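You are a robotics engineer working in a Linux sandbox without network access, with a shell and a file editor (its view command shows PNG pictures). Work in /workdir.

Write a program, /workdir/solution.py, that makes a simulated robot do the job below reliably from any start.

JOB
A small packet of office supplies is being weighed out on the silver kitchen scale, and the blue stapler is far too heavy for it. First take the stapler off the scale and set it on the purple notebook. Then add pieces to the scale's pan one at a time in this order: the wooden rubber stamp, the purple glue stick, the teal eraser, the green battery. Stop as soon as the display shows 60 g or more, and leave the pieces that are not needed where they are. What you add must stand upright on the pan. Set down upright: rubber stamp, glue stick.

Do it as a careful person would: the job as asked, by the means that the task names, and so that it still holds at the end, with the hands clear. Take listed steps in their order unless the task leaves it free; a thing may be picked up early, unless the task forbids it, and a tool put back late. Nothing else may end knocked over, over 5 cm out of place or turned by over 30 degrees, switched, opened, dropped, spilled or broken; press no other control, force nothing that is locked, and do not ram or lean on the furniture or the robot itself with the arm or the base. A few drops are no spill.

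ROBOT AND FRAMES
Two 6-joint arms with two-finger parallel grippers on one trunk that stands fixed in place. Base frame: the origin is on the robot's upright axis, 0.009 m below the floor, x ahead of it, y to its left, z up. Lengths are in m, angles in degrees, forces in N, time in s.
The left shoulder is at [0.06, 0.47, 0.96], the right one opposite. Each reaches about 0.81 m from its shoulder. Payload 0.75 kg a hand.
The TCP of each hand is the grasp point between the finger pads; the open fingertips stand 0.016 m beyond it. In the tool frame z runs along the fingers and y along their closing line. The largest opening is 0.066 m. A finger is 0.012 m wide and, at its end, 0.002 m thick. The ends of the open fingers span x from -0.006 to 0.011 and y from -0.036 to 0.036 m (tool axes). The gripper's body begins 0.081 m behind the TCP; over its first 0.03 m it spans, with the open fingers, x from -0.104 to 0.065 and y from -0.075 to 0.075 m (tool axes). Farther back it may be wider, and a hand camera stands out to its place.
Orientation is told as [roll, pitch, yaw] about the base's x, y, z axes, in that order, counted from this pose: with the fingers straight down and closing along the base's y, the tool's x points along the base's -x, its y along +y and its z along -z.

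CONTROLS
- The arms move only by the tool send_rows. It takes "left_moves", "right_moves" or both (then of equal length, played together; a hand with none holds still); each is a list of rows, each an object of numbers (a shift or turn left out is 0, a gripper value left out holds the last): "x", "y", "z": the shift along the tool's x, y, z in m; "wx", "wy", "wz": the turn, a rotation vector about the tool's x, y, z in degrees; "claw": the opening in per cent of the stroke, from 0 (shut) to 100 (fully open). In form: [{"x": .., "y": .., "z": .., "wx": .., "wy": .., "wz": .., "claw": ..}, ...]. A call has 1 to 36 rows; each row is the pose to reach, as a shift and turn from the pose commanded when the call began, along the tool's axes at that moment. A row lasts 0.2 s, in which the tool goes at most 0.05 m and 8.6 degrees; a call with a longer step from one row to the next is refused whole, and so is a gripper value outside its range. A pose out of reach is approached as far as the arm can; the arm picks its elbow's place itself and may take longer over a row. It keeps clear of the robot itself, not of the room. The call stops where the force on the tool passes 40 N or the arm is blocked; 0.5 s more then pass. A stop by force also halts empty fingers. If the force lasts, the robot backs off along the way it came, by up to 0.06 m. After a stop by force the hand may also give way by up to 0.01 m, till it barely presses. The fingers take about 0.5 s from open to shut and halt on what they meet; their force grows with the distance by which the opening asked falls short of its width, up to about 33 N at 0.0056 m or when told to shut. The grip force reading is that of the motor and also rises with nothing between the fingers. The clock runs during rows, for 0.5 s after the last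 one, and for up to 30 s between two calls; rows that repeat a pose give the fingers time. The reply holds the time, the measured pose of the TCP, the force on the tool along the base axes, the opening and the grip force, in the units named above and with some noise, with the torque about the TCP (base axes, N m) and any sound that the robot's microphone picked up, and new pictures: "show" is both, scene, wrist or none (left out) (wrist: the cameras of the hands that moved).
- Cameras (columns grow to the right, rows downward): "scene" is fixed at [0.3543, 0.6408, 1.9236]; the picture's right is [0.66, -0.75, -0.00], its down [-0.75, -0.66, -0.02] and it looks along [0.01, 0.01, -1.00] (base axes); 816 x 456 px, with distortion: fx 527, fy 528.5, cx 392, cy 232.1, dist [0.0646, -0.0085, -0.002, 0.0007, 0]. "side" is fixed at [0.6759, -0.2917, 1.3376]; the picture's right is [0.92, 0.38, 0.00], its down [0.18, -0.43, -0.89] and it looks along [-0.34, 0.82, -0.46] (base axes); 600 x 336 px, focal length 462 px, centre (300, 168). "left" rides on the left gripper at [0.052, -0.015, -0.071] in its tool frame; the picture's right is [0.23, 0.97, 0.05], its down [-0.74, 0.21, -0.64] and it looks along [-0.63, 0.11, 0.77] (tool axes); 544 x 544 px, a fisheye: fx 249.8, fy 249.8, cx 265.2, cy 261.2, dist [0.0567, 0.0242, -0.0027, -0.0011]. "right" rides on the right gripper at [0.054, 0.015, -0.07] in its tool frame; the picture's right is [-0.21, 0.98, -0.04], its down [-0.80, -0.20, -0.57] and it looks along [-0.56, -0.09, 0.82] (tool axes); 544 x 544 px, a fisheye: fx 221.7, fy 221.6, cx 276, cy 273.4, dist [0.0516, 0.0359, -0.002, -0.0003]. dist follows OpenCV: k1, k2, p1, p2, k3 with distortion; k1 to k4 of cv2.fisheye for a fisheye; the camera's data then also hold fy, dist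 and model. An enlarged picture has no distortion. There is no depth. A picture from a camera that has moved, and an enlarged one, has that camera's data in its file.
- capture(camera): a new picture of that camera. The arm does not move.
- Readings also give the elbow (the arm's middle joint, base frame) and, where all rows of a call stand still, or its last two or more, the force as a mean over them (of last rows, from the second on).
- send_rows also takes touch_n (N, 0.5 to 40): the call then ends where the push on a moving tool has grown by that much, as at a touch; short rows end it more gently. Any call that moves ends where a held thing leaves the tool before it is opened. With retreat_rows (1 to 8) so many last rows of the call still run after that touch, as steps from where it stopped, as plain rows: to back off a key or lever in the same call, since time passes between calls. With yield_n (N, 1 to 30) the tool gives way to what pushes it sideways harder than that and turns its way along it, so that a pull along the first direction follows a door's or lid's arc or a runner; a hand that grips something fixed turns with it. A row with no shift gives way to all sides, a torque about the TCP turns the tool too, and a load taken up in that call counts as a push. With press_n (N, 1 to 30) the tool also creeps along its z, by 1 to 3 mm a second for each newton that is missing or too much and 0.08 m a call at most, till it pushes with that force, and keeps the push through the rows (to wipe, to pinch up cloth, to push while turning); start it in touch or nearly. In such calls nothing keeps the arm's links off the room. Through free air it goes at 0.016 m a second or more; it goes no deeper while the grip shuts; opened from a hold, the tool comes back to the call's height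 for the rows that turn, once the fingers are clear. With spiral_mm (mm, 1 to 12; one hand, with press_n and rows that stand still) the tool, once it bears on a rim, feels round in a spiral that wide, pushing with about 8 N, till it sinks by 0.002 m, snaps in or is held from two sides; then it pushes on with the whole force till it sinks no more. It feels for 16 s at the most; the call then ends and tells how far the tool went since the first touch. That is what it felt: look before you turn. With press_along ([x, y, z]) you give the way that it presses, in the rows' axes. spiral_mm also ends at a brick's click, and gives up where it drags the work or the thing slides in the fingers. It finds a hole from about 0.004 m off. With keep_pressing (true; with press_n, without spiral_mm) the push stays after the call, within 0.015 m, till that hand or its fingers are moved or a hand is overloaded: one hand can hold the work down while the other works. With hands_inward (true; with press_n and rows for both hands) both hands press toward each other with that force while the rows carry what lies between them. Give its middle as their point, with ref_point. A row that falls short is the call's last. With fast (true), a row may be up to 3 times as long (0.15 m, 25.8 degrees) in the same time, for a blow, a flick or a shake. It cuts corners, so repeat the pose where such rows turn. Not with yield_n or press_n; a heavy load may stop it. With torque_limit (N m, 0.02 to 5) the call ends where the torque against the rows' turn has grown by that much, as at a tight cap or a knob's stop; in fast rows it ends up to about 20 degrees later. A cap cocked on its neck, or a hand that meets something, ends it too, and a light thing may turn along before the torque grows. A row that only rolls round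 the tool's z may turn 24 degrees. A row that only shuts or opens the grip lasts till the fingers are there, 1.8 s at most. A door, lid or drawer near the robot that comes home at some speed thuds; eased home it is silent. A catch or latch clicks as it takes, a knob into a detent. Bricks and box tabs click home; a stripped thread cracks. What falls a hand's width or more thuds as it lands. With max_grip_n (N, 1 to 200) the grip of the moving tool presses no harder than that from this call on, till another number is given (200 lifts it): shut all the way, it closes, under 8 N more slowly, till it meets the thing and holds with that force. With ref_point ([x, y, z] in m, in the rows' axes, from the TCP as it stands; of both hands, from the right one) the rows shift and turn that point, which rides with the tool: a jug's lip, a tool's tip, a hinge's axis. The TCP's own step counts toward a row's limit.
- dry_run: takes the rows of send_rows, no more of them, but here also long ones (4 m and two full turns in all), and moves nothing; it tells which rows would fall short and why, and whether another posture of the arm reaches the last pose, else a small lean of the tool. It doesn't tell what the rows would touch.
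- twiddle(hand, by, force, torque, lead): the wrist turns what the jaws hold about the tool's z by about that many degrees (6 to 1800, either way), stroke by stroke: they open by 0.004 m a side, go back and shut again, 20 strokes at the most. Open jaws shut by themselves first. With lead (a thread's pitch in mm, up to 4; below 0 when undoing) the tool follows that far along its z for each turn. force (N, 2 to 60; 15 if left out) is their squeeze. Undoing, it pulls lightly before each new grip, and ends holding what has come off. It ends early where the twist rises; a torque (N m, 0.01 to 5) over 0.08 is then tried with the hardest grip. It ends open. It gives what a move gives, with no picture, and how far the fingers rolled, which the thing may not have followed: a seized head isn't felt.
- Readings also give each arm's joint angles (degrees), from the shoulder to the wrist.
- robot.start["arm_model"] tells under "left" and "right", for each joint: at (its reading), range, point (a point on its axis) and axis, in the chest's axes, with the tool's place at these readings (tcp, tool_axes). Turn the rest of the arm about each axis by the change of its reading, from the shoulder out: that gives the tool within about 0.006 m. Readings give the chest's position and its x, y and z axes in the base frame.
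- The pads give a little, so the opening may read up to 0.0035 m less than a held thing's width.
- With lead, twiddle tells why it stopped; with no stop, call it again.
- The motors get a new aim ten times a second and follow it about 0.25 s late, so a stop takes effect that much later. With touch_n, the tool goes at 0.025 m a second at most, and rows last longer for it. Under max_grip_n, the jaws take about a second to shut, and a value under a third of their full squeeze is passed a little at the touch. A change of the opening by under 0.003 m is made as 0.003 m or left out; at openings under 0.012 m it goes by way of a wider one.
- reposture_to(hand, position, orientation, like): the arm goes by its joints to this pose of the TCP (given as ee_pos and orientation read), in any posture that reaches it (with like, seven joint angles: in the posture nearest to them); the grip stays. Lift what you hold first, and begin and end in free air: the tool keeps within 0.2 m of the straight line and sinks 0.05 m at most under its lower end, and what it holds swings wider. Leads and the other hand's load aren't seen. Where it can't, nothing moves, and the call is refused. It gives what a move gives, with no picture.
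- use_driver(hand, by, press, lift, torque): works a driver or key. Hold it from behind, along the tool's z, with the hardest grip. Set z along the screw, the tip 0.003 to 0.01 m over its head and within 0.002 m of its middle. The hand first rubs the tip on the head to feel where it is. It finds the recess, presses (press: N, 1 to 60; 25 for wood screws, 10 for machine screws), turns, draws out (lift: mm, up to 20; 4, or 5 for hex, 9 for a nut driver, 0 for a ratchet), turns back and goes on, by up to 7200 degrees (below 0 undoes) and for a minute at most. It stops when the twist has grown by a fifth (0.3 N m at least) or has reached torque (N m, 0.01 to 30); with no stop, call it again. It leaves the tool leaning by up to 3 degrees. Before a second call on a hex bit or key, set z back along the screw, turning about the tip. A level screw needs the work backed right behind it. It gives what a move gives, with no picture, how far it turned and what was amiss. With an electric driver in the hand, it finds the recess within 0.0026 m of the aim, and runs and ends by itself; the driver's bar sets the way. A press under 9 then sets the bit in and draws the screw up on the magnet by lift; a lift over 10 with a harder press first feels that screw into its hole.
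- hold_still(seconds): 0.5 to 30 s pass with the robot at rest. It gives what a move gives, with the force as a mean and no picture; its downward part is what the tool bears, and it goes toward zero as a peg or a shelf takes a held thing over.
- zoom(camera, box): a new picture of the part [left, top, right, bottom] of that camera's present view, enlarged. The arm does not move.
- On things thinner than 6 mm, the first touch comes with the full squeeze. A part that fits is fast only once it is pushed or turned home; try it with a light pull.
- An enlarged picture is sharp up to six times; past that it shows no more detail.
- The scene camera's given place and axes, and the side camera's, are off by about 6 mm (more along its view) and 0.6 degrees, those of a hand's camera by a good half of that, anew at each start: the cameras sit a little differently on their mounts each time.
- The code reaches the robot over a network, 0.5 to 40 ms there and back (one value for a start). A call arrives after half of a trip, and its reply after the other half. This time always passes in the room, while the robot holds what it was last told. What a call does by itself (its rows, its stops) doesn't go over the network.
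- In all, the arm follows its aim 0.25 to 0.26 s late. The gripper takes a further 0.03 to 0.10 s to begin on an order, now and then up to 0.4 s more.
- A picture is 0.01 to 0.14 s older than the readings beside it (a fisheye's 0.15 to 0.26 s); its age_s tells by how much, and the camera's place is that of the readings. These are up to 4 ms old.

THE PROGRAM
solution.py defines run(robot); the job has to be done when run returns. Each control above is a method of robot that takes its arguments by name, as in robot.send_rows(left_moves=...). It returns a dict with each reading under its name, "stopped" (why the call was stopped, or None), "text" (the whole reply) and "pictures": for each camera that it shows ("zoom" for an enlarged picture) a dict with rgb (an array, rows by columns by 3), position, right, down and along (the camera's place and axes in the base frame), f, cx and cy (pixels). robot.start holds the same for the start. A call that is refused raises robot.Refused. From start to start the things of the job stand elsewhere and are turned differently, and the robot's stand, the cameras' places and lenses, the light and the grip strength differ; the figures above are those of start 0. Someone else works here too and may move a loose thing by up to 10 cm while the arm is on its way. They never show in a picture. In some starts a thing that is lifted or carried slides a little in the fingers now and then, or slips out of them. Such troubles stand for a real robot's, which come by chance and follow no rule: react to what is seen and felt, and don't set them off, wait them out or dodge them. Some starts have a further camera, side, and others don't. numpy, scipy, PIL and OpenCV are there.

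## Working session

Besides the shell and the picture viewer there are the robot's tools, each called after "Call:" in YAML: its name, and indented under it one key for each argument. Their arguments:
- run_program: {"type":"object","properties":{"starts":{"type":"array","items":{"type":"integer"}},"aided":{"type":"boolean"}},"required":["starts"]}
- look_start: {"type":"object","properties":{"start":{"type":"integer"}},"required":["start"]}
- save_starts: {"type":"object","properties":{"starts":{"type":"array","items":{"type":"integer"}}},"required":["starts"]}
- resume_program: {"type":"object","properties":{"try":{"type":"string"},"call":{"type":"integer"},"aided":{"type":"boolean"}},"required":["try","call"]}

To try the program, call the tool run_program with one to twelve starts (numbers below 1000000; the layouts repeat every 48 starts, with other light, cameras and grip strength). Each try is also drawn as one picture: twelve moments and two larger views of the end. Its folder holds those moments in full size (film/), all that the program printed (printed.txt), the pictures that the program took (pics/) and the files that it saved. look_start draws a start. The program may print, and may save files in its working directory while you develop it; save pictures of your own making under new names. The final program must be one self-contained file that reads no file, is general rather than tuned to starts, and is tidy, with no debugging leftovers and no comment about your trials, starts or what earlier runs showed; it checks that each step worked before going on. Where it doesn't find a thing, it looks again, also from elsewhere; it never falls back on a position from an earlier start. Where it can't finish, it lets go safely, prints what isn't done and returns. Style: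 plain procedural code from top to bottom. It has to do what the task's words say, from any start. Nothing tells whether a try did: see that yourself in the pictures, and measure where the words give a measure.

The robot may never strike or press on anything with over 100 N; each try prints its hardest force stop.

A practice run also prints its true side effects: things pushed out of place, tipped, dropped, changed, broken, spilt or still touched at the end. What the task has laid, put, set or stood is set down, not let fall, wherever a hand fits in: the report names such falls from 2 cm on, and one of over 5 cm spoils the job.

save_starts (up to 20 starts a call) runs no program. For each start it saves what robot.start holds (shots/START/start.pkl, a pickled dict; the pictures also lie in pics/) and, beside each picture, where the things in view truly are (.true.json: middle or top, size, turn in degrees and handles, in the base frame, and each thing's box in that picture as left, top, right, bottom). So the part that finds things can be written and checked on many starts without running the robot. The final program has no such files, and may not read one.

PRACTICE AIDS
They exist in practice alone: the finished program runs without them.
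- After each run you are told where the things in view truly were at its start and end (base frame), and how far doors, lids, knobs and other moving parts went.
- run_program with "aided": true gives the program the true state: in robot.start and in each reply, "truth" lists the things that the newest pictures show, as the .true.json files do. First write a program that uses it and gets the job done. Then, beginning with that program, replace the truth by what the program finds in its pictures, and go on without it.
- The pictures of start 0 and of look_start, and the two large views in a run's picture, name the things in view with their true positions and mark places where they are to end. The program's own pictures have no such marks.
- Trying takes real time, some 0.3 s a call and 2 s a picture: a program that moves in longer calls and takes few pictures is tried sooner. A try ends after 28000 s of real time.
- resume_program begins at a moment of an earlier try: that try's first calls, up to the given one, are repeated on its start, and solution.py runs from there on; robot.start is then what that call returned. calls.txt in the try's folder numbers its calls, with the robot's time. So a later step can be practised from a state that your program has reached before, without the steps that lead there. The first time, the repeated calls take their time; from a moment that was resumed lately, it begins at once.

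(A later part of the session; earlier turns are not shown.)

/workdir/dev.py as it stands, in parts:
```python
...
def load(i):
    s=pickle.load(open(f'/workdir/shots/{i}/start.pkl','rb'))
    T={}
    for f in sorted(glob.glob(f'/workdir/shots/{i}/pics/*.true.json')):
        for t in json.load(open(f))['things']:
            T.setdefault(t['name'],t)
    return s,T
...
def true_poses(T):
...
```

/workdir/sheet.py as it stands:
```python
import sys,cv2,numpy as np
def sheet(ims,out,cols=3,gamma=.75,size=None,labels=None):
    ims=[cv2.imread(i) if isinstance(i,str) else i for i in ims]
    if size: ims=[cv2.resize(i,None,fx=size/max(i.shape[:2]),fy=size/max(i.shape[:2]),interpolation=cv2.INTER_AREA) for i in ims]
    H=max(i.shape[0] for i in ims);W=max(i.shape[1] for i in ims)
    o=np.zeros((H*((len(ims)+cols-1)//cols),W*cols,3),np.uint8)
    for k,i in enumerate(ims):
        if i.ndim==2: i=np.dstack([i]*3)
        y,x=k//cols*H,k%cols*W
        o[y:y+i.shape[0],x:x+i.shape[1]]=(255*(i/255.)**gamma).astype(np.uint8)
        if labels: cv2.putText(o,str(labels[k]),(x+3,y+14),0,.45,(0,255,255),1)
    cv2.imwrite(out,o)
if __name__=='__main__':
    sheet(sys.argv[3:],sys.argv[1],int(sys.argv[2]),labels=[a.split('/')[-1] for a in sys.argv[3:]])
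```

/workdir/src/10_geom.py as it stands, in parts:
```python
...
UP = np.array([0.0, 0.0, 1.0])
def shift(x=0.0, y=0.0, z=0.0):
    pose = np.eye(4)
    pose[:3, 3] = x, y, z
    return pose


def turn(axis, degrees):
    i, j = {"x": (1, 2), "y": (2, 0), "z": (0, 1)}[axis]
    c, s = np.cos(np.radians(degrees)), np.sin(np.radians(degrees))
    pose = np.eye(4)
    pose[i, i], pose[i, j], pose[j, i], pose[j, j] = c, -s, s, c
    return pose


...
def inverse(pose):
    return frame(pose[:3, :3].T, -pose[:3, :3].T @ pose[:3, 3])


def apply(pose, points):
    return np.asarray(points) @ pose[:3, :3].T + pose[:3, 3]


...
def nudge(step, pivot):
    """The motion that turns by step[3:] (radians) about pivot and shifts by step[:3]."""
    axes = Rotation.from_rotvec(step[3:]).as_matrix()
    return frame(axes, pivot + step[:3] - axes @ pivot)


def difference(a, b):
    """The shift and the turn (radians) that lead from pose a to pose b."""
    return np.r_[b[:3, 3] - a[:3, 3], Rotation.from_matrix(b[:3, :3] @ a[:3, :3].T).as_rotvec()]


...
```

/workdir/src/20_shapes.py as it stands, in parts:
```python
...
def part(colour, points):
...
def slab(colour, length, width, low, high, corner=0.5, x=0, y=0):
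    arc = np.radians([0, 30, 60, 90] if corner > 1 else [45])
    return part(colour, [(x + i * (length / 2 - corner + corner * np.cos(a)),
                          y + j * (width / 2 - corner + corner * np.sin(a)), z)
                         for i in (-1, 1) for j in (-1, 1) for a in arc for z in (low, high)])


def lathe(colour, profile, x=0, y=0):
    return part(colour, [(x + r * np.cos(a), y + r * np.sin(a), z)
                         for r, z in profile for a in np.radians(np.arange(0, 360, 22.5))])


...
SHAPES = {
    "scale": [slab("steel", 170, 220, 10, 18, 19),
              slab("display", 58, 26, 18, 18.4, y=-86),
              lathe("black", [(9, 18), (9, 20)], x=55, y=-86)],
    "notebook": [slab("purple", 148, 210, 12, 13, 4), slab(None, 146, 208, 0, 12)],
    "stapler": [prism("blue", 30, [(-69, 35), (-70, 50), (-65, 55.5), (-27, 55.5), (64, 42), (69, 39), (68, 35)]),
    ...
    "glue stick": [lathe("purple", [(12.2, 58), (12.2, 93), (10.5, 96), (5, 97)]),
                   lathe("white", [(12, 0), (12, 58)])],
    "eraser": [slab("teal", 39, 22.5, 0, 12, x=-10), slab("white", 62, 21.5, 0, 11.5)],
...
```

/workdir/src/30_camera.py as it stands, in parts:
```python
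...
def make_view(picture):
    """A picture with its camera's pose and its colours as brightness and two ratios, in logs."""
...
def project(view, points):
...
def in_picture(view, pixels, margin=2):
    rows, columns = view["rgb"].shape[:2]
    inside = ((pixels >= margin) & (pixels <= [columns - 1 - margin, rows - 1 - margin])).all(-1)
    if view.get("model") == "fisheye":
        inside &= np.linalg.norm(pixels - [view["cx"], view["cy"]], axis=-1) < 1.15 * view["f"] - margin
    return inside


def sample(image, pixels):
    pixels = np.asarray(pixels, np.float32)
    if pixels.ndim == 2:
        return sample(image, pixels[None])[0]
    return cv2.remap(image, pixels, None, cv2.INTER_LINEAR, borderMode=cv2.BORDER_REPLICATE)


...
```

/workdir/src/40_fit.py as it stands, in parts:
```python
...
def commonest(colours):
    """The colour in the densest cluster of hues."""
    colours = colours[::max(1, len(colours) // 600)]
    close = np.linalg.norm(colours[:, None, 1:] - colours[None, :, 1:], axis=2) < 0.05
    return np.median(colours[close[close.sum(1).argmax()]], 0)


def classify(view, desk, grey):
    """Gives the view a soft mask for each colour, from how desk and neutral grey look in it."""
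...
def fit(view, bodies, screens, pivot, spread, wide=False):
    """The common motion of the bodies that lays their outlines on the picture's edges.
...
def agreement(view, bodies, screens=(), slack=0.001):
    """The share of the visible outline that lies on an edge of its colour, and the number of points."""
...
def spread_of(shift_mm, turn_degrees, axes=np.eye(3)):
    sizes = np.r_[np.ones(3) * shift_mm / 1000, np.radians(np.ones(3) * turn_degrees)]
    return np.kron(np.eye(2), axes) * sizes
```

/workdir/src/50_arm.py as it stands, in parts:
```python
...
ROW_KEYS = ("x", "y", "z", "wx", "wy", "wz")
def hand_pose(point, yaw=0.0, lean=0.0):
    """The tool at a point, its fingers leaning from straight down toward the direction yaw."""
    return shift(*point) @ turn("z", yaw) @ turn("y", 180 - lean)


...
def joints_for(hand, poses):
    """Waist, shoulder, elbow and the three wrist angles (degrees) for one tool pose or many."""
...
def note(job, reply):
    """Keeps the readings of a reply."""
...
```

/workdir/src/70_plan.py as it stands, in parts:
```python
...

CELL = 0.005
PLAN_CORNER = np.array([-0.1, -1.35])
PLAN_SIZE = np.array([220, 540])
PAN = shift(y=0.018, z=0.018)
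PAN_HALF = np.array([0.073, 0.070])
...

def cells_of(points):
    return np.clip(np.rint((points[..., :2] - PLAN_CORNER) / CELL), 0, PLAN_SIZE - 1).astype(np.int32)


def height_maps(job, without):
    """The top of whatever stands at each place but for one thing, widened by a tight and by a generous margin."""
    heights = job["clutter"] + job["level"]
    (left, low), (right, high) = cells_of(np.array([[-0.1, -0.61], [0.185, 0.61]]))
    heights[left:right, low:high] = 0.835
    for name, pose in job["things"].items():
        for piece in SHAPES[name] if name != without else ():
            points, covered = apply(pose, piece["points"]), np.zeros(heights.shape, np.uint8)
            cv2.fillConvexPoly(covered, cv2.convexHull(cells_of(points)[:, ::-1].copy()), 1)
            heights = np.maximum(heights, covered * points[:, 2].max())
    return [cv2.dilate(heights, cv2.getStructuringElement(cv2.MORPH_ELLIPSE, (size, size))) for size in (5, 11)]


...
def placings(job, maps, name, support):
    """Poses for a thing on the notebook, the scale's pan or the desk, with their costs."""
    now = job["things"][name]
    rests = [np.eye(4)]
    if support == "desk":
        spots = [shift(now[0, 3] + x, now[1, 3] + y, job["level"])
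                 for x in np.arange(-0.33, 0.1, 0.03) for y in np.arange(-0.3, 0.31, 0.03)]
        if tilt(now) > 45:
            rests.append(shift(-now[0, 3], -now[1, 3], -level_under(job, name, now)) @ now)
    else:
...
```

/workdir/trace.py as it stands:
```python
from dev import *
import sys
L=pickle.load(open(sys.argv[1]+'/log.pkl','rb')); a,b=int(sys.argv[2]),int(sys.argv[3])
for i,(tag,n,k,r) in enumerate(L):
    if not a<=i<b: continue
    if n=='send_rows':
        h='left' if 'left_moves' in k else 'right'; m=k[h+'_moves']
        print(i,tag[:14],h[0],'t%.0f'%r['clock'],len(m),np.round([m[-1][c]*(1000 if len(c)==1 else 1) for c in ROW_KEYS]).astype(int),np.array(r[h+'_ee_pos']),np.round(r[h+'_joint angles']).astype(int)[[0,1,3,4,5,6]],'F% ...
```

```bash
cd /workdir && python - <<'E'
from dev import *
for s in (9,16,5):
  L=pickle.load(open(f'runs/007_start{s}/log.pkl','rb'))
  job={'left':{},'right':{}}; note(job,L[0][3])
  aim={h:hand_pose(job[h]['pose'][:3,3]+[0,0,.005]) for h in job}
  print(s,L[0][3]['left_orientation'],L[0][3]['right_orientation'])
  for i,(t,n,k,r) in enumerate(L[:44 if s==9 else 0]):
    if n=='send_rows':
        h='left' if 'left_moves' in k else 'right'; m=k[h+'_moves'][-1]; v=np.array([m[c] for c in ROW_KEYS])
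        aim[h]=aim[h]@nudge(np.r_[v[:3],np.radians(v[3:])],np.zeros(3)); note(job,r)
        d=difference(job[h]['pose'],aim[h])
        if h=='right' and (i%3==0 or i>39): print(i,t,(d[:3]*1000).round(),np.degrees(d[3:]).round(1),r['right_orientation'],joints_for(h,job[h]['pose']).round())
print([ (i,load(i)[0]['left_orientation'],load(i)[0]['right_orientation']) for i in range(48) if max(np.abs(load(i)[0]['left_orientation']).max(),np.abs(load(i)[0]['right_orientation']).max())>3])
E
```

```text
9 [0.6, 0.4, -0.1] [-0.5, 0.6, 0.1]
9 swing stapler [-0.  1. -0.] [-0.1 -0.1  0.2] [1.5, -50.4, 3.5] [ 47.  61.  44. -47.  44.  69.]
12 over stapler [ 1. -2.  1.] [ 0.2 -0.3 -0. ] [-0.3, -49.8, 5.2] [ 47.  65.  46. -52.  40.  75.]
18 gripped stapler [ 4.  3. 37.] [ 1.8 -2.3 -0. ] [-0.6, -49.6, 5.1] [ 47.  67.  46. -54.  40.  77.]
21 lifted stapler [-102.   44.    7.] [ 0.6  0.7 48.1] [-1.4, -50.2, 46.5] [ 46.  53.  75. -24.   2.  24.]
24 lifted stapler [-98. -45. -16.] [-1.2  0.9 46.8] [-1.1, -51.3, 98.1] [  43.   55.   70.   69.   42. -103.]
27 carried stapler [-106.  -59.  -18.] [-1.   0.7 47.1] [1.8, -50.8, 95.7] [  45.   62.   68.   73.   41. -107.]
30 carried stapler [-97. -57. -16.] [-1.4  1.  46.9] [1.1, -51.5, 95.8] [  44.   59.   71.   75.   41. -109.]
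33 low stapler [-98. -52. -17.] [-1.2  0.6 46.9] [0.5, -49.0, 96.5] [  44.   61.   69.   70.   40. -106.]
39 open stapler [-100.  -53.   -0.] [-0.2  0.4 47.3] [-0.8, -49.0, 97.6] [  44.   55.   70.   66.   41. -100.]
40 open stapler [-97. -47.   2.] [ 0.4 -0.2 46.8] [-2.8, -49.3, 99.5] [  44.   54.   70.   66.   41. -101.]
42 park [196. -75.  -8.] [-2.1  0.6 47.3] [32.6, -29.5, -7.4] [ 51. -41. 125.  -5.  54.  51.]
43 park [ 246. -187.   -1.] [-1.2  2.9 41.9] [37.3, -11.5, -50.8] [137. -31. 114. -38. 109. 175.]
16 [0.2, 0.7, -0.1] [-0.6, 0.3, 0.1]
5 [0.2, 0.6, -0.1] [-0.7, 0.5, 0.0]
[]
```

```bash
cd /workdir && python trace.py runs/007_start9 14 24; python - <<'E'
from dev import *
L=pickle.load(open(f'runs/007_start9/log.pkl','rb'))
for i in (21,22): print(i,[l for l in L[i][3]['text'].split('\n') if not l.startswith(('left_','right_','chest'))],[k for k in L[i][3] if k.startswith('right')])
L=pickle.load(open(f'runs/007_start12/log.pkl','rb'))
for i in (14,15,22,24): print(i,[l for l in L[i][3]['text'].split('\n') if not l.startswith(('left_','right_','chest'))])
E
```

```text
14 hover stapler r t23 7 [28  3 28 -1 -1  1] [ 0.594 -0.049  0.804] [ 47  59  57 -57  37  81] F22 0.0659 
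16 at stapler r t25 3 [0 0 0 0 0 0] [ 0.595 -0.048  0.805] [ 47  59  56 -57  37  81] F17 0.0317 
18 gripped staple r t26 5 [-45   0 -37   0  -1   1] [ 0.593 -0.052  0.831] [ 47  56  57 -54  40  77] F28 0.0315 
19 gripped staple r t27 2 [-10   6  -3  -1  -1   0] [ 0.596 -0.049  0.838] [ 47  56  56 -54  40  76] F16 0.0315 
21 lifted stapler r t30 21 [ 148   85 -126  -68    4  -56] [ 0.505 -0.019  0.831] [ 46  42  86 -24   2  23] F23 0.0315 
22 lifted stapler r t31 2 [-2  9  3 -3  0 -3] [ 0.497 -0.008  0.835] [ 45  42  85  48   5 -52] F5 0.0315 
23 lifted stapler r t34 12 [ 36  94 -36 -35   1 -30] [0.397 0.014 0.85 ] [  43   40   85   67   41 -103] F13 0.0315 
21 ['clock: 30.1', "right hand out of reach, approached as far as the arm can: row 11 (row 11: the arm can't take that pose from this posture; short by 0.012 m and 5.0 degrees)", "right joints allow a turn about the tool's z of: [210.0, -180.0]"] ['right_ee_pos', 'right_orientation', 'right_contact_force', 'right_torque', 'right_opening', 'right_grip_force', 'right_joint angles', 'right_elbow', 'right hand out of reach, approached as far as the arm can', "right joints allow a turn about the tool's z of"]
22 ['clock: 31.2', "right joints allow a turn about the tool's z of: [240.0, -130.0]"] ['right_ee_pos', 'right_orientation', 'right_contact_force', 'right_torque', 'right_opening', 'right_grip_force', 'right_joint angles', 'right_elbow', "right joints allow a turn about the tool's z of"]
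14 ['clock: 28.6', 'left hand out of reach, approached as far as the arm can: row 30 (row 30: the arm would meet the other arm; short by 0.029 m and 1.0 degrees)', "left joints allow a turn about the tool's z of: [10.0, -110.0]"]
15 ['clock: 29.4', 'left hand out of reach, approached as far as the arm can: row 1 (row 1: the arm would meet the other arm; short by 0.023 m and 1.0 degrees)', "left joints allow a turn about the tool's z of: [10.0, -110.0]"]
22 ['clock: 36.0', "left joints allow a turn about the tool's z of: [250.0, -100.0]"]
24 ['clock: 40.6', "left joints allow a turn about the tool's z of: [280.0, -60.0]"]
```

```bash
cd /workdir && python - <<'E'
from dev import *
ims=[];lab=[]
for s,tags in ((6,['hover stapler','at stapler','gripped stapler','lifted stapler']),(1,['at stapler','gripped stapler','lifted stapler','hover glue stick','gripped glue stick','lifted glue stick','carried glue stick','down glue stick'])):
    L=pickle.load(open(f'runs/007_start{s}/log.pkl','rb'))
    for i,(t,n,k,r) in enumerate(L):
        if n=='capture' and t in tags: ims.append(r['pictures'][k['camera']]['rgb'][...,::-1]); lab.append(f'{s} {i} {t} {r["opening"]}')
sheet(ims,'tmp/a.png',4,size=380,labels=lab)
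L=pickle.load(open(f'runs/007_start5/log.pkl','rb'))
print([i for i,x in enumerate(L) if x[3].get('stopped')])
E
python trace.py runs/007_start5 84 92
```

```text
[92]
85 lifted glue st l t106 16 [ 58 216 -13 -14   2 -22] [0.511 0.072 0.878] [41 36 78  1 36 -1] F20 0.0214 
86 lifted glue st l t107 2 [11  2  5 -1  2  0] [0.511 0.074 0.878] [41 36 78  0 36  1] F7 0.0214 
87 lifted glue st l t108 2 [4 0 3 0 1 1] [0.511 0.074 0.878] [41 36 78  0 36  1] F10 0.0214 
88 lifted glue st l t109 2 [4 1 3 0 1 0] [0.51  0.074 0.878] [41 36 78  0 36  0] F12 0.0214 
90 carried glue s l t111 7 [12  1 23  0  0 -1] [0.518 0.07  0.878] [41 36 78 -1 32  1] F27 0.0209 
91 carried glue s l t113 7 [24 -2 17  1  4  0] [0.518 0.071 0.878] [41 36 78  0 32  0] F35 0.0209 
```

View /workdir/tmp/a.png

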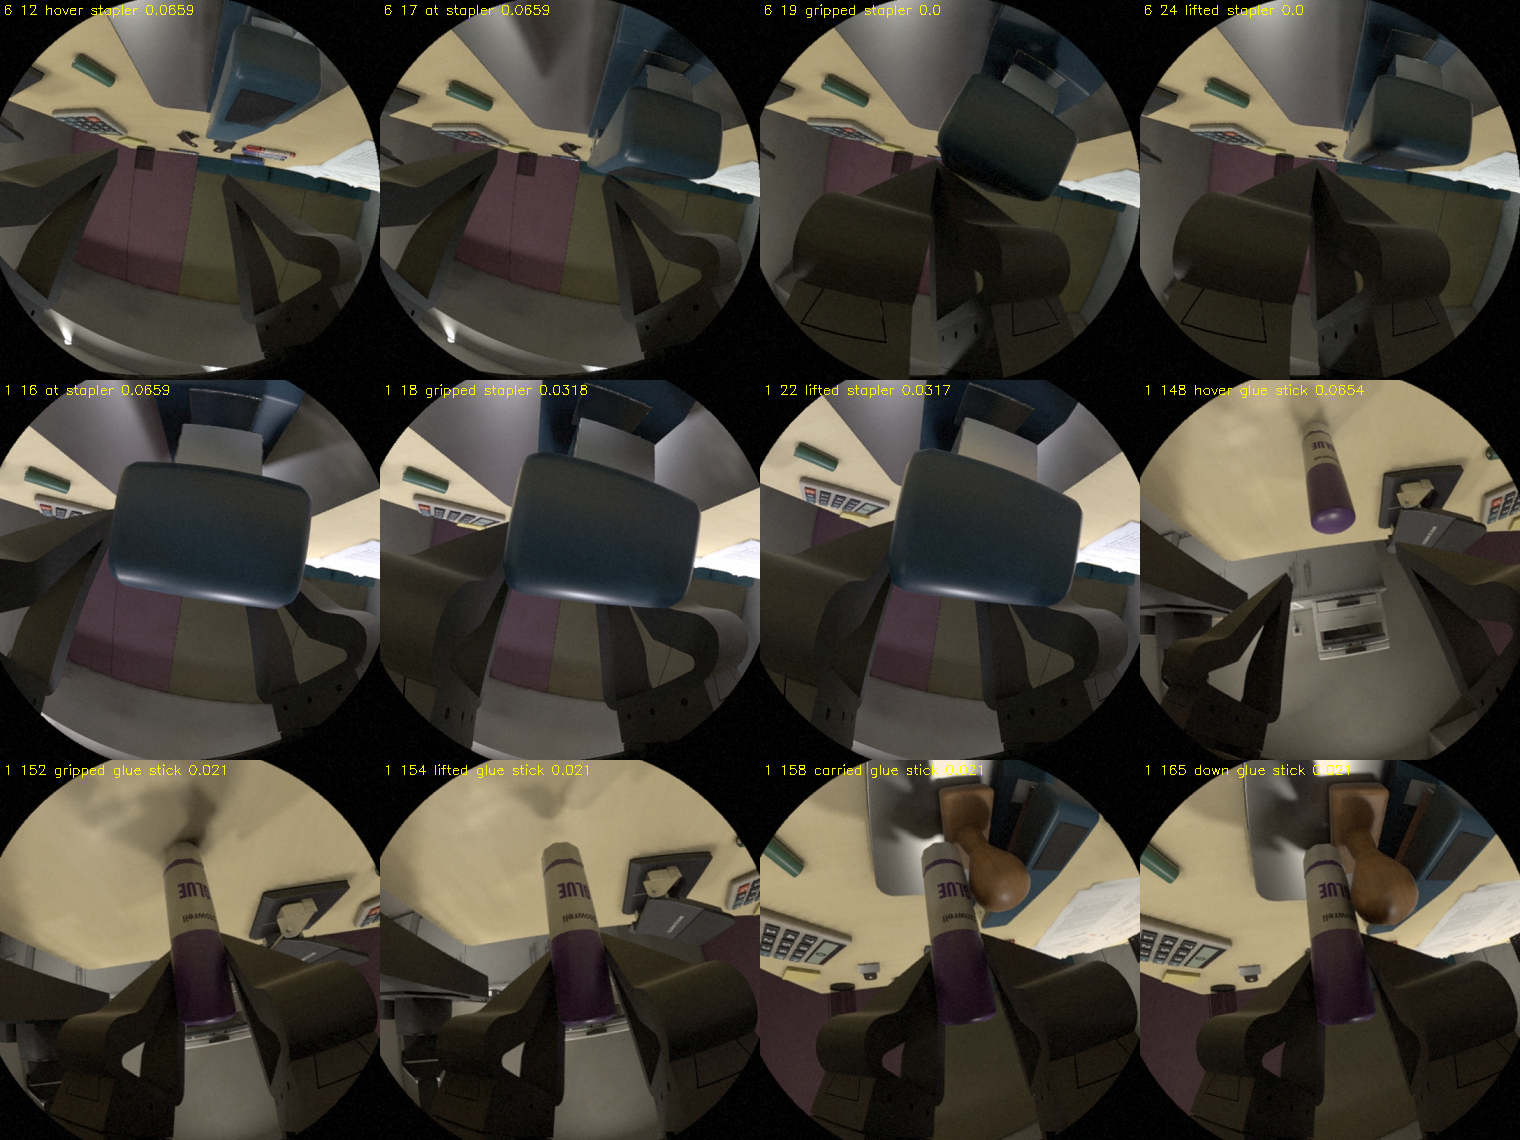

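```bash
cd /workdir && python - <<'E'
from dev import *
ims=[];lab=[]
for s,tags in ((5,['gripped glue stick','lifted glue stick','carried glue stick','open glue stick','hover stamp','gripped stamp','lifted stamp','down stamp']),(7,['over stapler','gripped stapler','carried stapler']),(2,['carried stapler'])):
    L=pickle.load(open(f'runs/007_start{s}/log.pkl','rb'))
    for i,(t,n,k,r) in enumerate(L):
        if n=='capture' and t in tags: ims.append(r['pictures'][k['camera']]['rgb'][...,::-1]); lab.append(f'{s} {i} {t} {r["opening"]}')
sheet(ims,'tmp/a.png',4,size=380,labels=lab)
E
python trace.py runs/007_start5 76 86;python trace.py runs/007_start1 17 25
```

```text
77 hover glue sti l t97 9 [53  1 68  0  3  0] [ 0.334 -0.057  0.829] [ 62  39  82   6  29 -10] F7 0.066 
78 hover glue sti l t98 2 [-4  2  1  0  0  0] [ 0.335 -0.057  0.825] [62 40 81  5 29 -9] F18 0.066 
80 at glue stick l t100 3 [0 0 0 0 0 0] [ 0.334 -0.058  0.825] [ 62  40  81   6  29 -10] F20 0.0228 
82 gripped glue s l t102 8 [-35   0 -59   0  -1   0] [ 0.333 -0.054  0.869] [62 35 80  4 36 -8] F10 0.0214 
83 gripped glue s l t102 2 [-6 -1 -2  0 -1  0] [ 0.335 -0.057  0.873] [62 35 79  4 36 -8] F7 0.0214 
85 lifted glue st l t106 16 [ 58 216 -13 -14   2 -22] [0.511 0.072 0.878] [41 36 78  1 36 -1] F20 0.0214 
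17 at stapler l t26 3 [0 0 0 0 0 0] [ 0.537 -0.006  0.807] [ 54  58  57 -58  40  83] F14 0.0318 
19 gripped staple l t27 5 [-45  -4 -37   1  -1  -1] [ 0.532 -0.007  0.831] [ 54  55  58 -55  41  79] F23 0.0317 
20 gripped staple l t28 2 [-14  -2  -1   1  -1  -1] [ 0.538 -0.011  0.841] [ 54  55  57 -54  41  78] F9 0.0317 
21 gripped staple l t29 2 [24  6  9 -1  2  1] [ 0.535 -0.008  0.835] [ 54  55  58 -54  41  79] F8 0.0317 
23 lifted stapler l t31 17 [  95  182 -125  -48    0  -40] [0.487 0.071 0.839] [ 58  47  74 -60  58 105] F9 0.0 stopped in row 7 (left hand): the held thing left the tool; 
```

View /workdir/tmp/a.png

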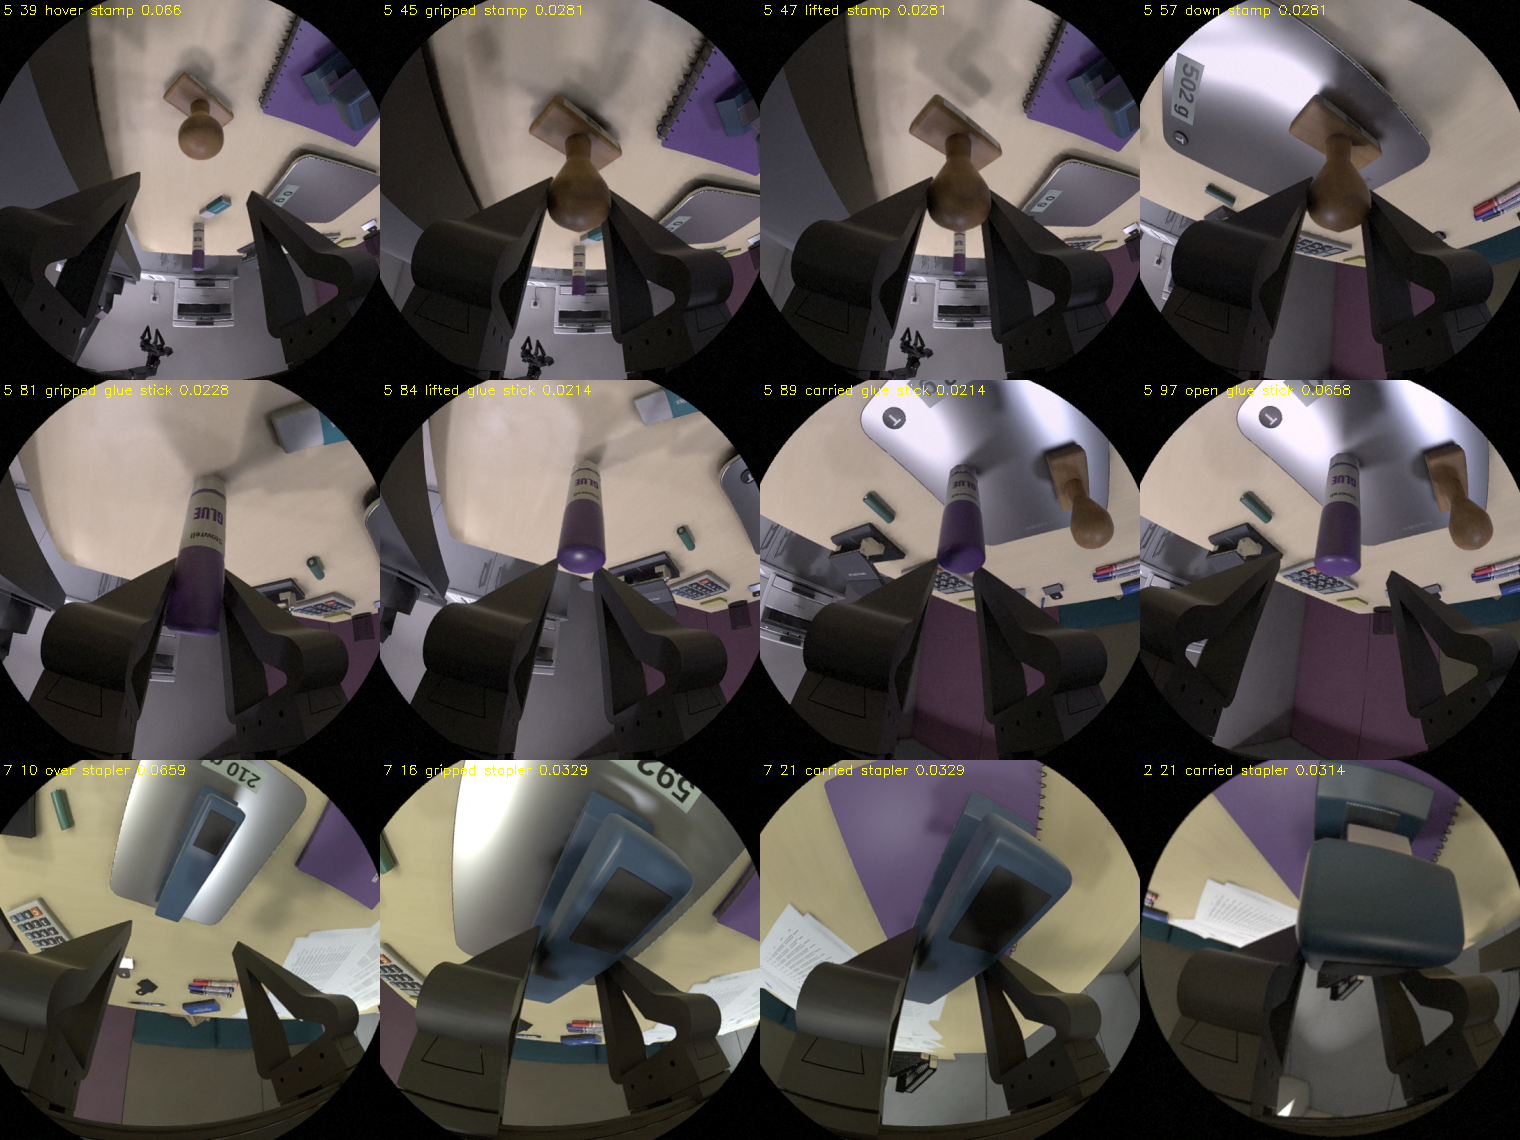

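```bash
cd /workdir && python - <<'E'
from dev import *
ims=[];lab=[]
for s in (0,1,2,3,4,5,6,7,8,9,12,16):
    L=pickle.load(open(f'runs/007_start{s}/log.pkl','rb'))
    for i,(t,n,k,r) in enumerate(L):
        if t.startswith('display'):
            v=make_view(r['pictures']['zoom']); P=true_poses(load(s)[1])['scale']
            g=np.stack(np.meshgrid(np.arange(-45,45,.4),np.arange(-60,-112,-.4),[18]),-1)[:,:,0]/1000
            ims.append(sample(v['rgb'],project(v,apply(P,g)))[...,::-1]); lab.append(f'{s} {t[-1]}')
sheet(ims,'tmp/a.png',7,labels=lab)
E
```

```text
(no output)
```

View /workdir/tmp/a.png

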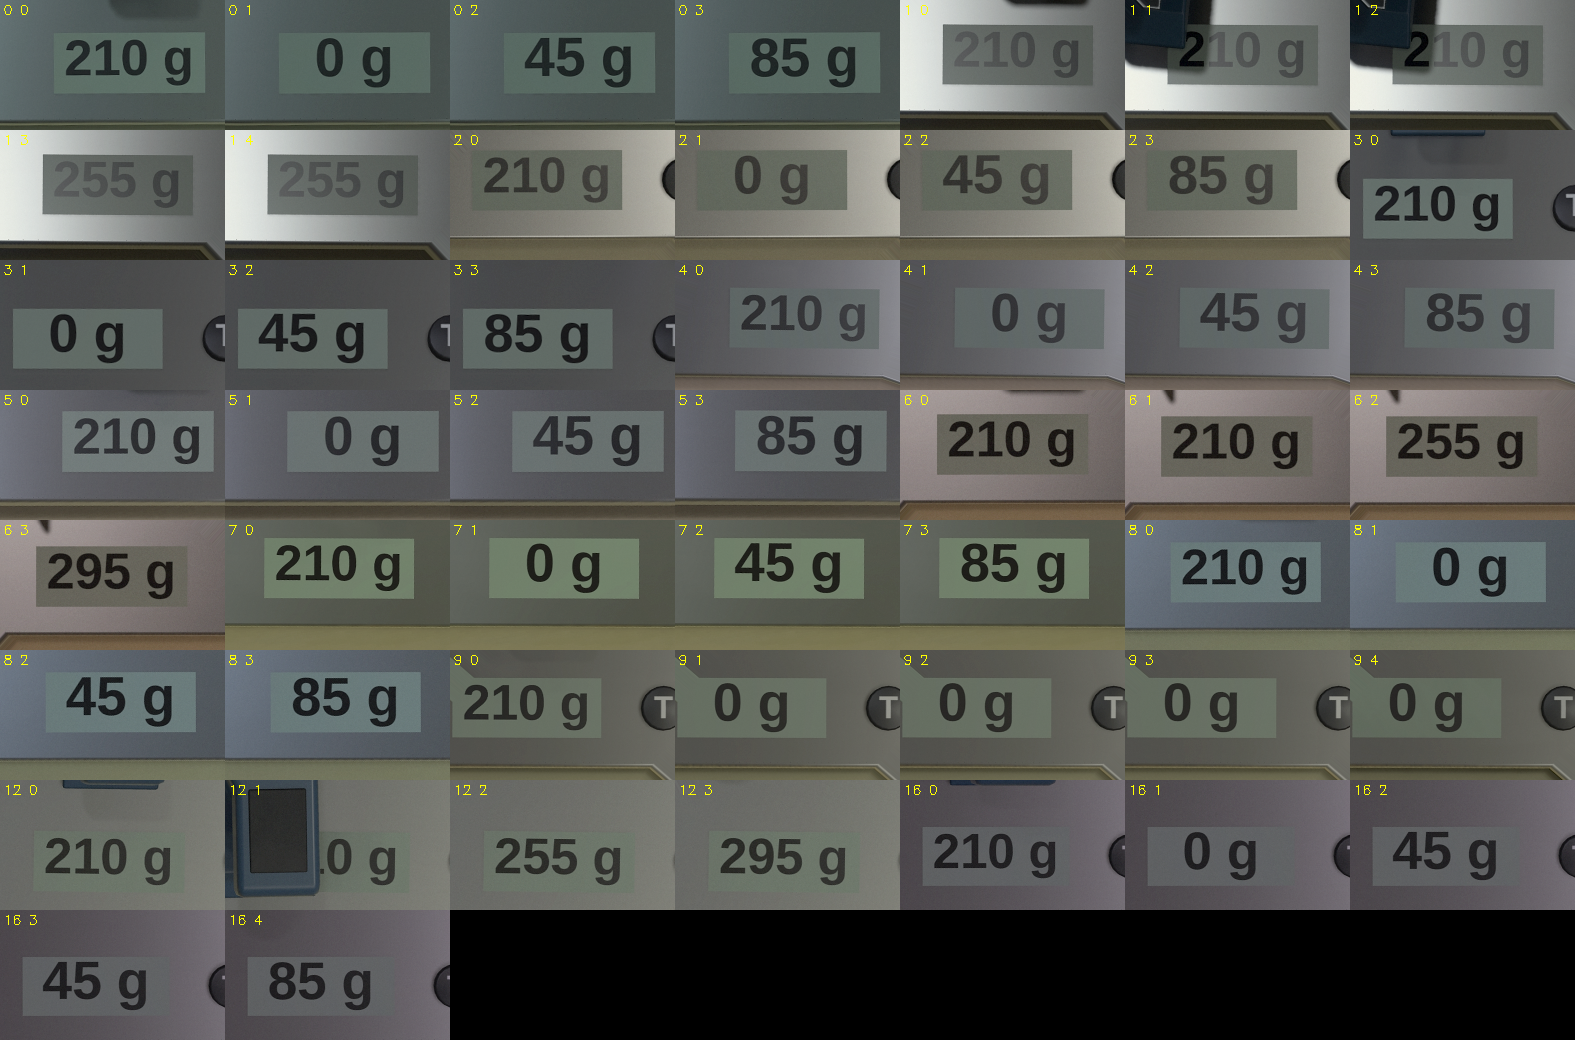

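```bash
cd /workdir && python - <<'E'
p='src/20_shapes.py'; s=open(p).read()
s=s.replace('slab("display", 58, 26,','slab("display", 60, 24,')
s=s.replace('''                   lathe("white", [(12, 0), (12, 58)])],''','''                   lathe("white", [(12, 0), (12, 58)]),
                   lathe("purple", [(12.1, 15), (12.1, 18)])],''')
s=s.rstrip('\n')+'''

# The ways in which each thing can rest on a flat top, with its middle over the origin.
RESTS = {name: [np.eye(4)] for name in SHAPES}
RESTS["stapler"] += [shift(z=0.019) @ turn("y", side) @ shift(z=-0.025) for side in (-95, 95)]
RESTS["stamp"] += [shift(z=0.016) @ turn("x", 90) @ shift(z=-0.035), shift(z=0.024) @ turn("y", 108) @ shift(z=-0.035)]
RESTS["glue stick"] += [shift(z=0.0122) @ turn("y", 90) @ shift(z=-0.048)]
RESTS["battery"] += [shift(z=0.0072) @ turn("y", 90) @ shift(z=-0.025)]


def fingers(opening):
    """The two fingers in the tool's axes, with the links behind them that hide the view."""
    inward = (66 - 1000 * opening) / 2
    blade = [(-1.1, 32.5, 15.3), (8.5, 32.5, 15.3), (-1.1, 34.3, 15.3), (8.5, 34.3, 15.3),
             (-15.5, 36.4, -25), (16, 36.4, -25), (-16, 48.6, -25), (17.7, 48.6, -25)]
    link = [(x, y, z) for x in (-30, 26) for y in (32, 56 + inward) for z in (-22, -62)]
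    return [part(colour, (np.array(points) + [0, -inward, 0.3 * inward]) * [1, side, 1])
            for side in (-1, 1) for colour, points in (("black", blade), (None, link))]


'''
open(p,'w').write(s)
p='src/30_camera.py'; s=open(p).read()
s=s.replace('1.15 * view["f"]','1.12 * view["f"]'); open(p,'w').write(s)
p='src/70_plan.py'; s=open(p).read()
s=s.replace('''CELL = 0.005
PLAN_CORNER = np.array([-0.1, -1.35])
PLAN_SIZE = np.array([220, 540])
''','')
a=s.index('def cells_of'); b=s.index('def height_maps'); s=s[:a]+s[b:]
open(p,'w').write(s)
E
cat > src/60_find.py <<'E'
# ---------------------------------------------------------------- finding things

CELL = 0.005
PLAN_CORNER = np.array([-0.1, -1.35])
PLAN_SIZE = np.array([220, 540])
PLAN = PLAN_CORNER + CELL * np.moveaxis(np.indices(PLAN_SIZE), 0, -1)
WORKSPACE = (PLAN[..., 0] > 0.18) & (np.hypot(PLAN[..., 0] - 0.06, np.abs(PLAN[..., 1]) - 0.47) < 0.85)


def cells_of(points):
    return np.clip(np.rint((points[..., :2] - PLAN_CORNER) / CELL), 0, PLAN_SIZE - 1).astype(np.int32)


def at_height(places, height):
    return np.concatenate([places, np.full(places.shape[:-1] + (1,), height)], -1)


def shadow(eye, points, height):
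    """Where the lines from the eye through the points meet a level plane."""
    return eye[:2] + (points - eye)[..., :2] * (height - eye[2]) / np.minimum((points - eye)[..., 2:], -0.01)


def bodies_of(job, without=()):
    return [(SHAPES[name], pose) for name, pose in job["things"].items() if name not in without]


def level_under(job, name, pose):
    """The height of the top that a thing at this place would rest on."""
    for support, half, top in (("scale", (0.085, 0.11), 0.018), ("notebook", (0.074, 0.105), 0.013)):
        if name not in ("scale", "notebook") and support in job["things"]:
            if (np.abs((inverse(job["things"][support]) @ pose)[:2, 3]) < half).all():
                return job["level"] + top
    return job["level"]


def likely_places(job, view, name):
    """The middles of the patches in a view that have a thing's main colour and about its size."""
    main = SHAPES[name][0]
    height = job["level"] + main["middle"][2]
    pixels = project(view, at_height(PLAN, height))
    mask = sample(view["masks"][main["colour"]], pixels) * in_picture(view, pixels)
    if name == "scale":
        mask = np.maximum(mask, sample(view["masks"]["blue"], pixels))
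    if name == "glue stick" and "notebook" in job["things"]:
        ground = at_height(shadow(view["pose"][:3, 3], at_height(PLAN, height), job["level"]), job["level"])
        mask *= (np.abs(apply(inverse(job["things"]["notebook"]), ground)[..., :2]) > (0.084, 0.115)).any(-1)
    size = 0.4 * np.sqrt(np.prod(np.sort(np.ptp(main["points"], axis=0))[1:])) / CELL
    blobs = (cv2.GaussianBlur(mask, (0, 0), size) - cv2.GaussianBlur(mask, (0, 0), 1.8 * size)) * WORKSPACE
    peaks = (blobs == ndimage.maximum_filter(blobs, int(3 * size) + 5)) & (blobs > 0.03)
    return at_height(PLAN[peaks][np.argsort(-blobs[peaks])[:4]], height)


def guesses(job, view, name, place):
    """The poses near a place whose coloured silhouettes best cover those colours in the view."""
    shape, eye = SHAPES[name], view["pose"][:3, 3]
    span = np.ptp(np.vstack([piece["points"] for piece in shape]), axis=0).max()
    cell, half, play = span / 60, 75, 25
    patch = place[:2] + cell * (np.moveaxis(np.indices([2 * (half + play) + 1] * 2), 0, -1) - half - play)
    pixels = project(view, at_height(patch, place[2]))
    colours = sorted({piece["colour"] for piece in shape} - {None})
    votes = [(sample(view["masks"][colour], pixels) - 0.4) * in_picture(view, pixels) for colour in colours]
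    if name == "scale":
        votes[-1] = np.maximum(votes[-1], sample(view["masks"]["blue"], pixels) - 0.4)
    found = []
    for rest in RESTS[name]:
        tried = []
        for yaw in range(0, 360, 10):
            pose = shift(z=level_under(job, name, shift(*place))) @ turn("z", yaw) @ rest
            middle = apply(pose, shape[0]["middle"])
            pose[:2, 3] += shadow(eye, place, middle[2]) - middle[:2]
            drawn = np.zeros([2 * half + 1] * 2, np.uint8)
            for piece in sorted(shape, key=lambda piece: round(apply(pose, piece["middle"])[2], 4)):
                corners = np.rint((shadow(eye, apply(pose, piece["points"]), place[2]) - place[:2]) / cell + half)
                cv2.fillConvexPoly(drawn, cv2.convexHull(corners[:, ::-1].astype(np.int32)),
                                   ([None] + colours).index(piece["colour"]))
            score = sum(cv2.matchTemplate(vote, np.float32(drawn == index + 1), cv2.TM_CCORR)
                        * (0.15 if colours[index] == "white" else 1) for index, vote in enumerate(votes))
            pose[:2, 3] += cell * (np.array(np.unravel_index(score.argmax(), score.shape)) - play)
            tried.append((score.max(), pose))
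        best = int(np.argmax([score for score, _ in tried]))
        found += [tried[best], tried[best - 18]]
    return [pose for score, pose in found if score > 0.6 * max(score for score, _ in found)]


def refine(view, name, pose, screens, play_mm, height_mm=0):
    """Shifts and turns a thing on its top till its outline fits. Gives the pose and how well it agrees."""
    spread = spread_of((play_mm, play_mm, height_mm), (0, 0, 2 * play_mm))
    pose = fit(view, [(SHAPES[name], pose)], screens, pose[:3, 3], spread, wide=not height_mm) @ pose
    return pose, agreement(view, [(SHAPES[name], pose)], screens)[0]


def match(job, view, name, place):
    """The best fitting pose of a thing near a place, and how well it agrees with the view."""
    screens = bodies_of(job, without=[name])
    fits = [refine(view, name, pose, screens, 3) for pose in guesses(job, view, name, place)]
    return max(fits, key=lambda result: result[1], default=(None, 0.0))


def scene_view(job, picture):
    """The view of the overhead camera, its colours judged against the desk and the room's greys."""
    view = make_view(picture)
    middle = shadow(view["pose"][:3, 3], apply(view["pose"], UP), job["level"])
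    near = WORKSPACE & (np.linalg.norm(PLAN - middle, axis=2) < 0.4)
    pixels = project(view, at_height(PLAN[near], job["level"]))
    colours = sample(cv2.GaussianBlur(view["colours"], (0, 0), 1.5), pixels[in_picture(view, pixels)])
    colours = colours[colours[:, 0] > np.percentile(colours[:, 0], 75) - 0.7]
    warmth = colours[:, 1] - 2 * colours[:, 2]
    desk = commonest(colours[warmth > np.median(warmth)])
    off_desk = colours[:, 1:] - desk[1:]
    greyish = (np.abs(off_desk[:, 0] + 0.07) < 0.16) & (np.abs(off_desk[:, 1] - 0.27) < 0.18) & (np.hypot(*off_desk.T) > 0.14)
    classify(view, desk, commonest(colours[greyish]) if greyish.any() else desk + [0, -0.07, 0.25])
    return view


E
cat > tmp/coltest.py <<'E'
from dev import *
out=[]
for i in range(60):
    s,T=load(i); P=true_poses(T); job={'level':.75,'things':{}}
    v=scene_view(job,s['pictures']['scene'])
    g=np.array([(x,y,18) for x in (-60,-50,50,60) for y in range(-50,90,10)])/1000
    c=sample(v['colours'],project(v,apply(P['scale'],g))); c=c[(c[:,0]<5.4)&(c[:,0]>v['desk'][0]-.7)]
    st=np.median(c,0) if len(c)>5 else np.full(3,np.nan)
    out.append(np.r_[i,(v['desk']-st)[1:],(v['grey']-st)[1:],shadow(v['pose'][:3,3],apply(v['pose'],UP),.75)-P['scale'][:2,3],v['position'][0]])
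o=np.array(out); print(np.nanmean(o,0),np.nanstd(o,0),np.nanmin(o,0),np.nanmax(o,0),sep='\n'); print(o[np.abs(o[:,3:5]).max(1)>.06])
E
python tmp/coltest.py
```

```text
[29.5    0.076 -0.294 -0.001 -0.011 -0.189  0.04   0.349]
[17.318  0.04   0.096  0.014  0.048  0.045  0.054  0.226]
[ 0.    -0.004 -0.493 -0.045 -0.308 -0.265 -0.127 -0.037]
[59.     0.178 -0.152  0.042  0.086 -0.076  0.141  0.768]
[[ 7.     0.098 -0.298  0.042 -0.106 -0.212 -0.03   0.687]
 [15.     0.017 -0.481  0.013 -0.308 -0.178  0.073  0.329]
 [16.     0.055 -0.286  0.011 -0.065 -0.228 -0.127  0.495]
 [40.    -0.004 -0.466  0.003 -0.081 -0.238 -0.037  0.65 ]
 [46.     0.065 -0.177 -0.039  0.086 -0.146  0.019  0.11 ]]
```

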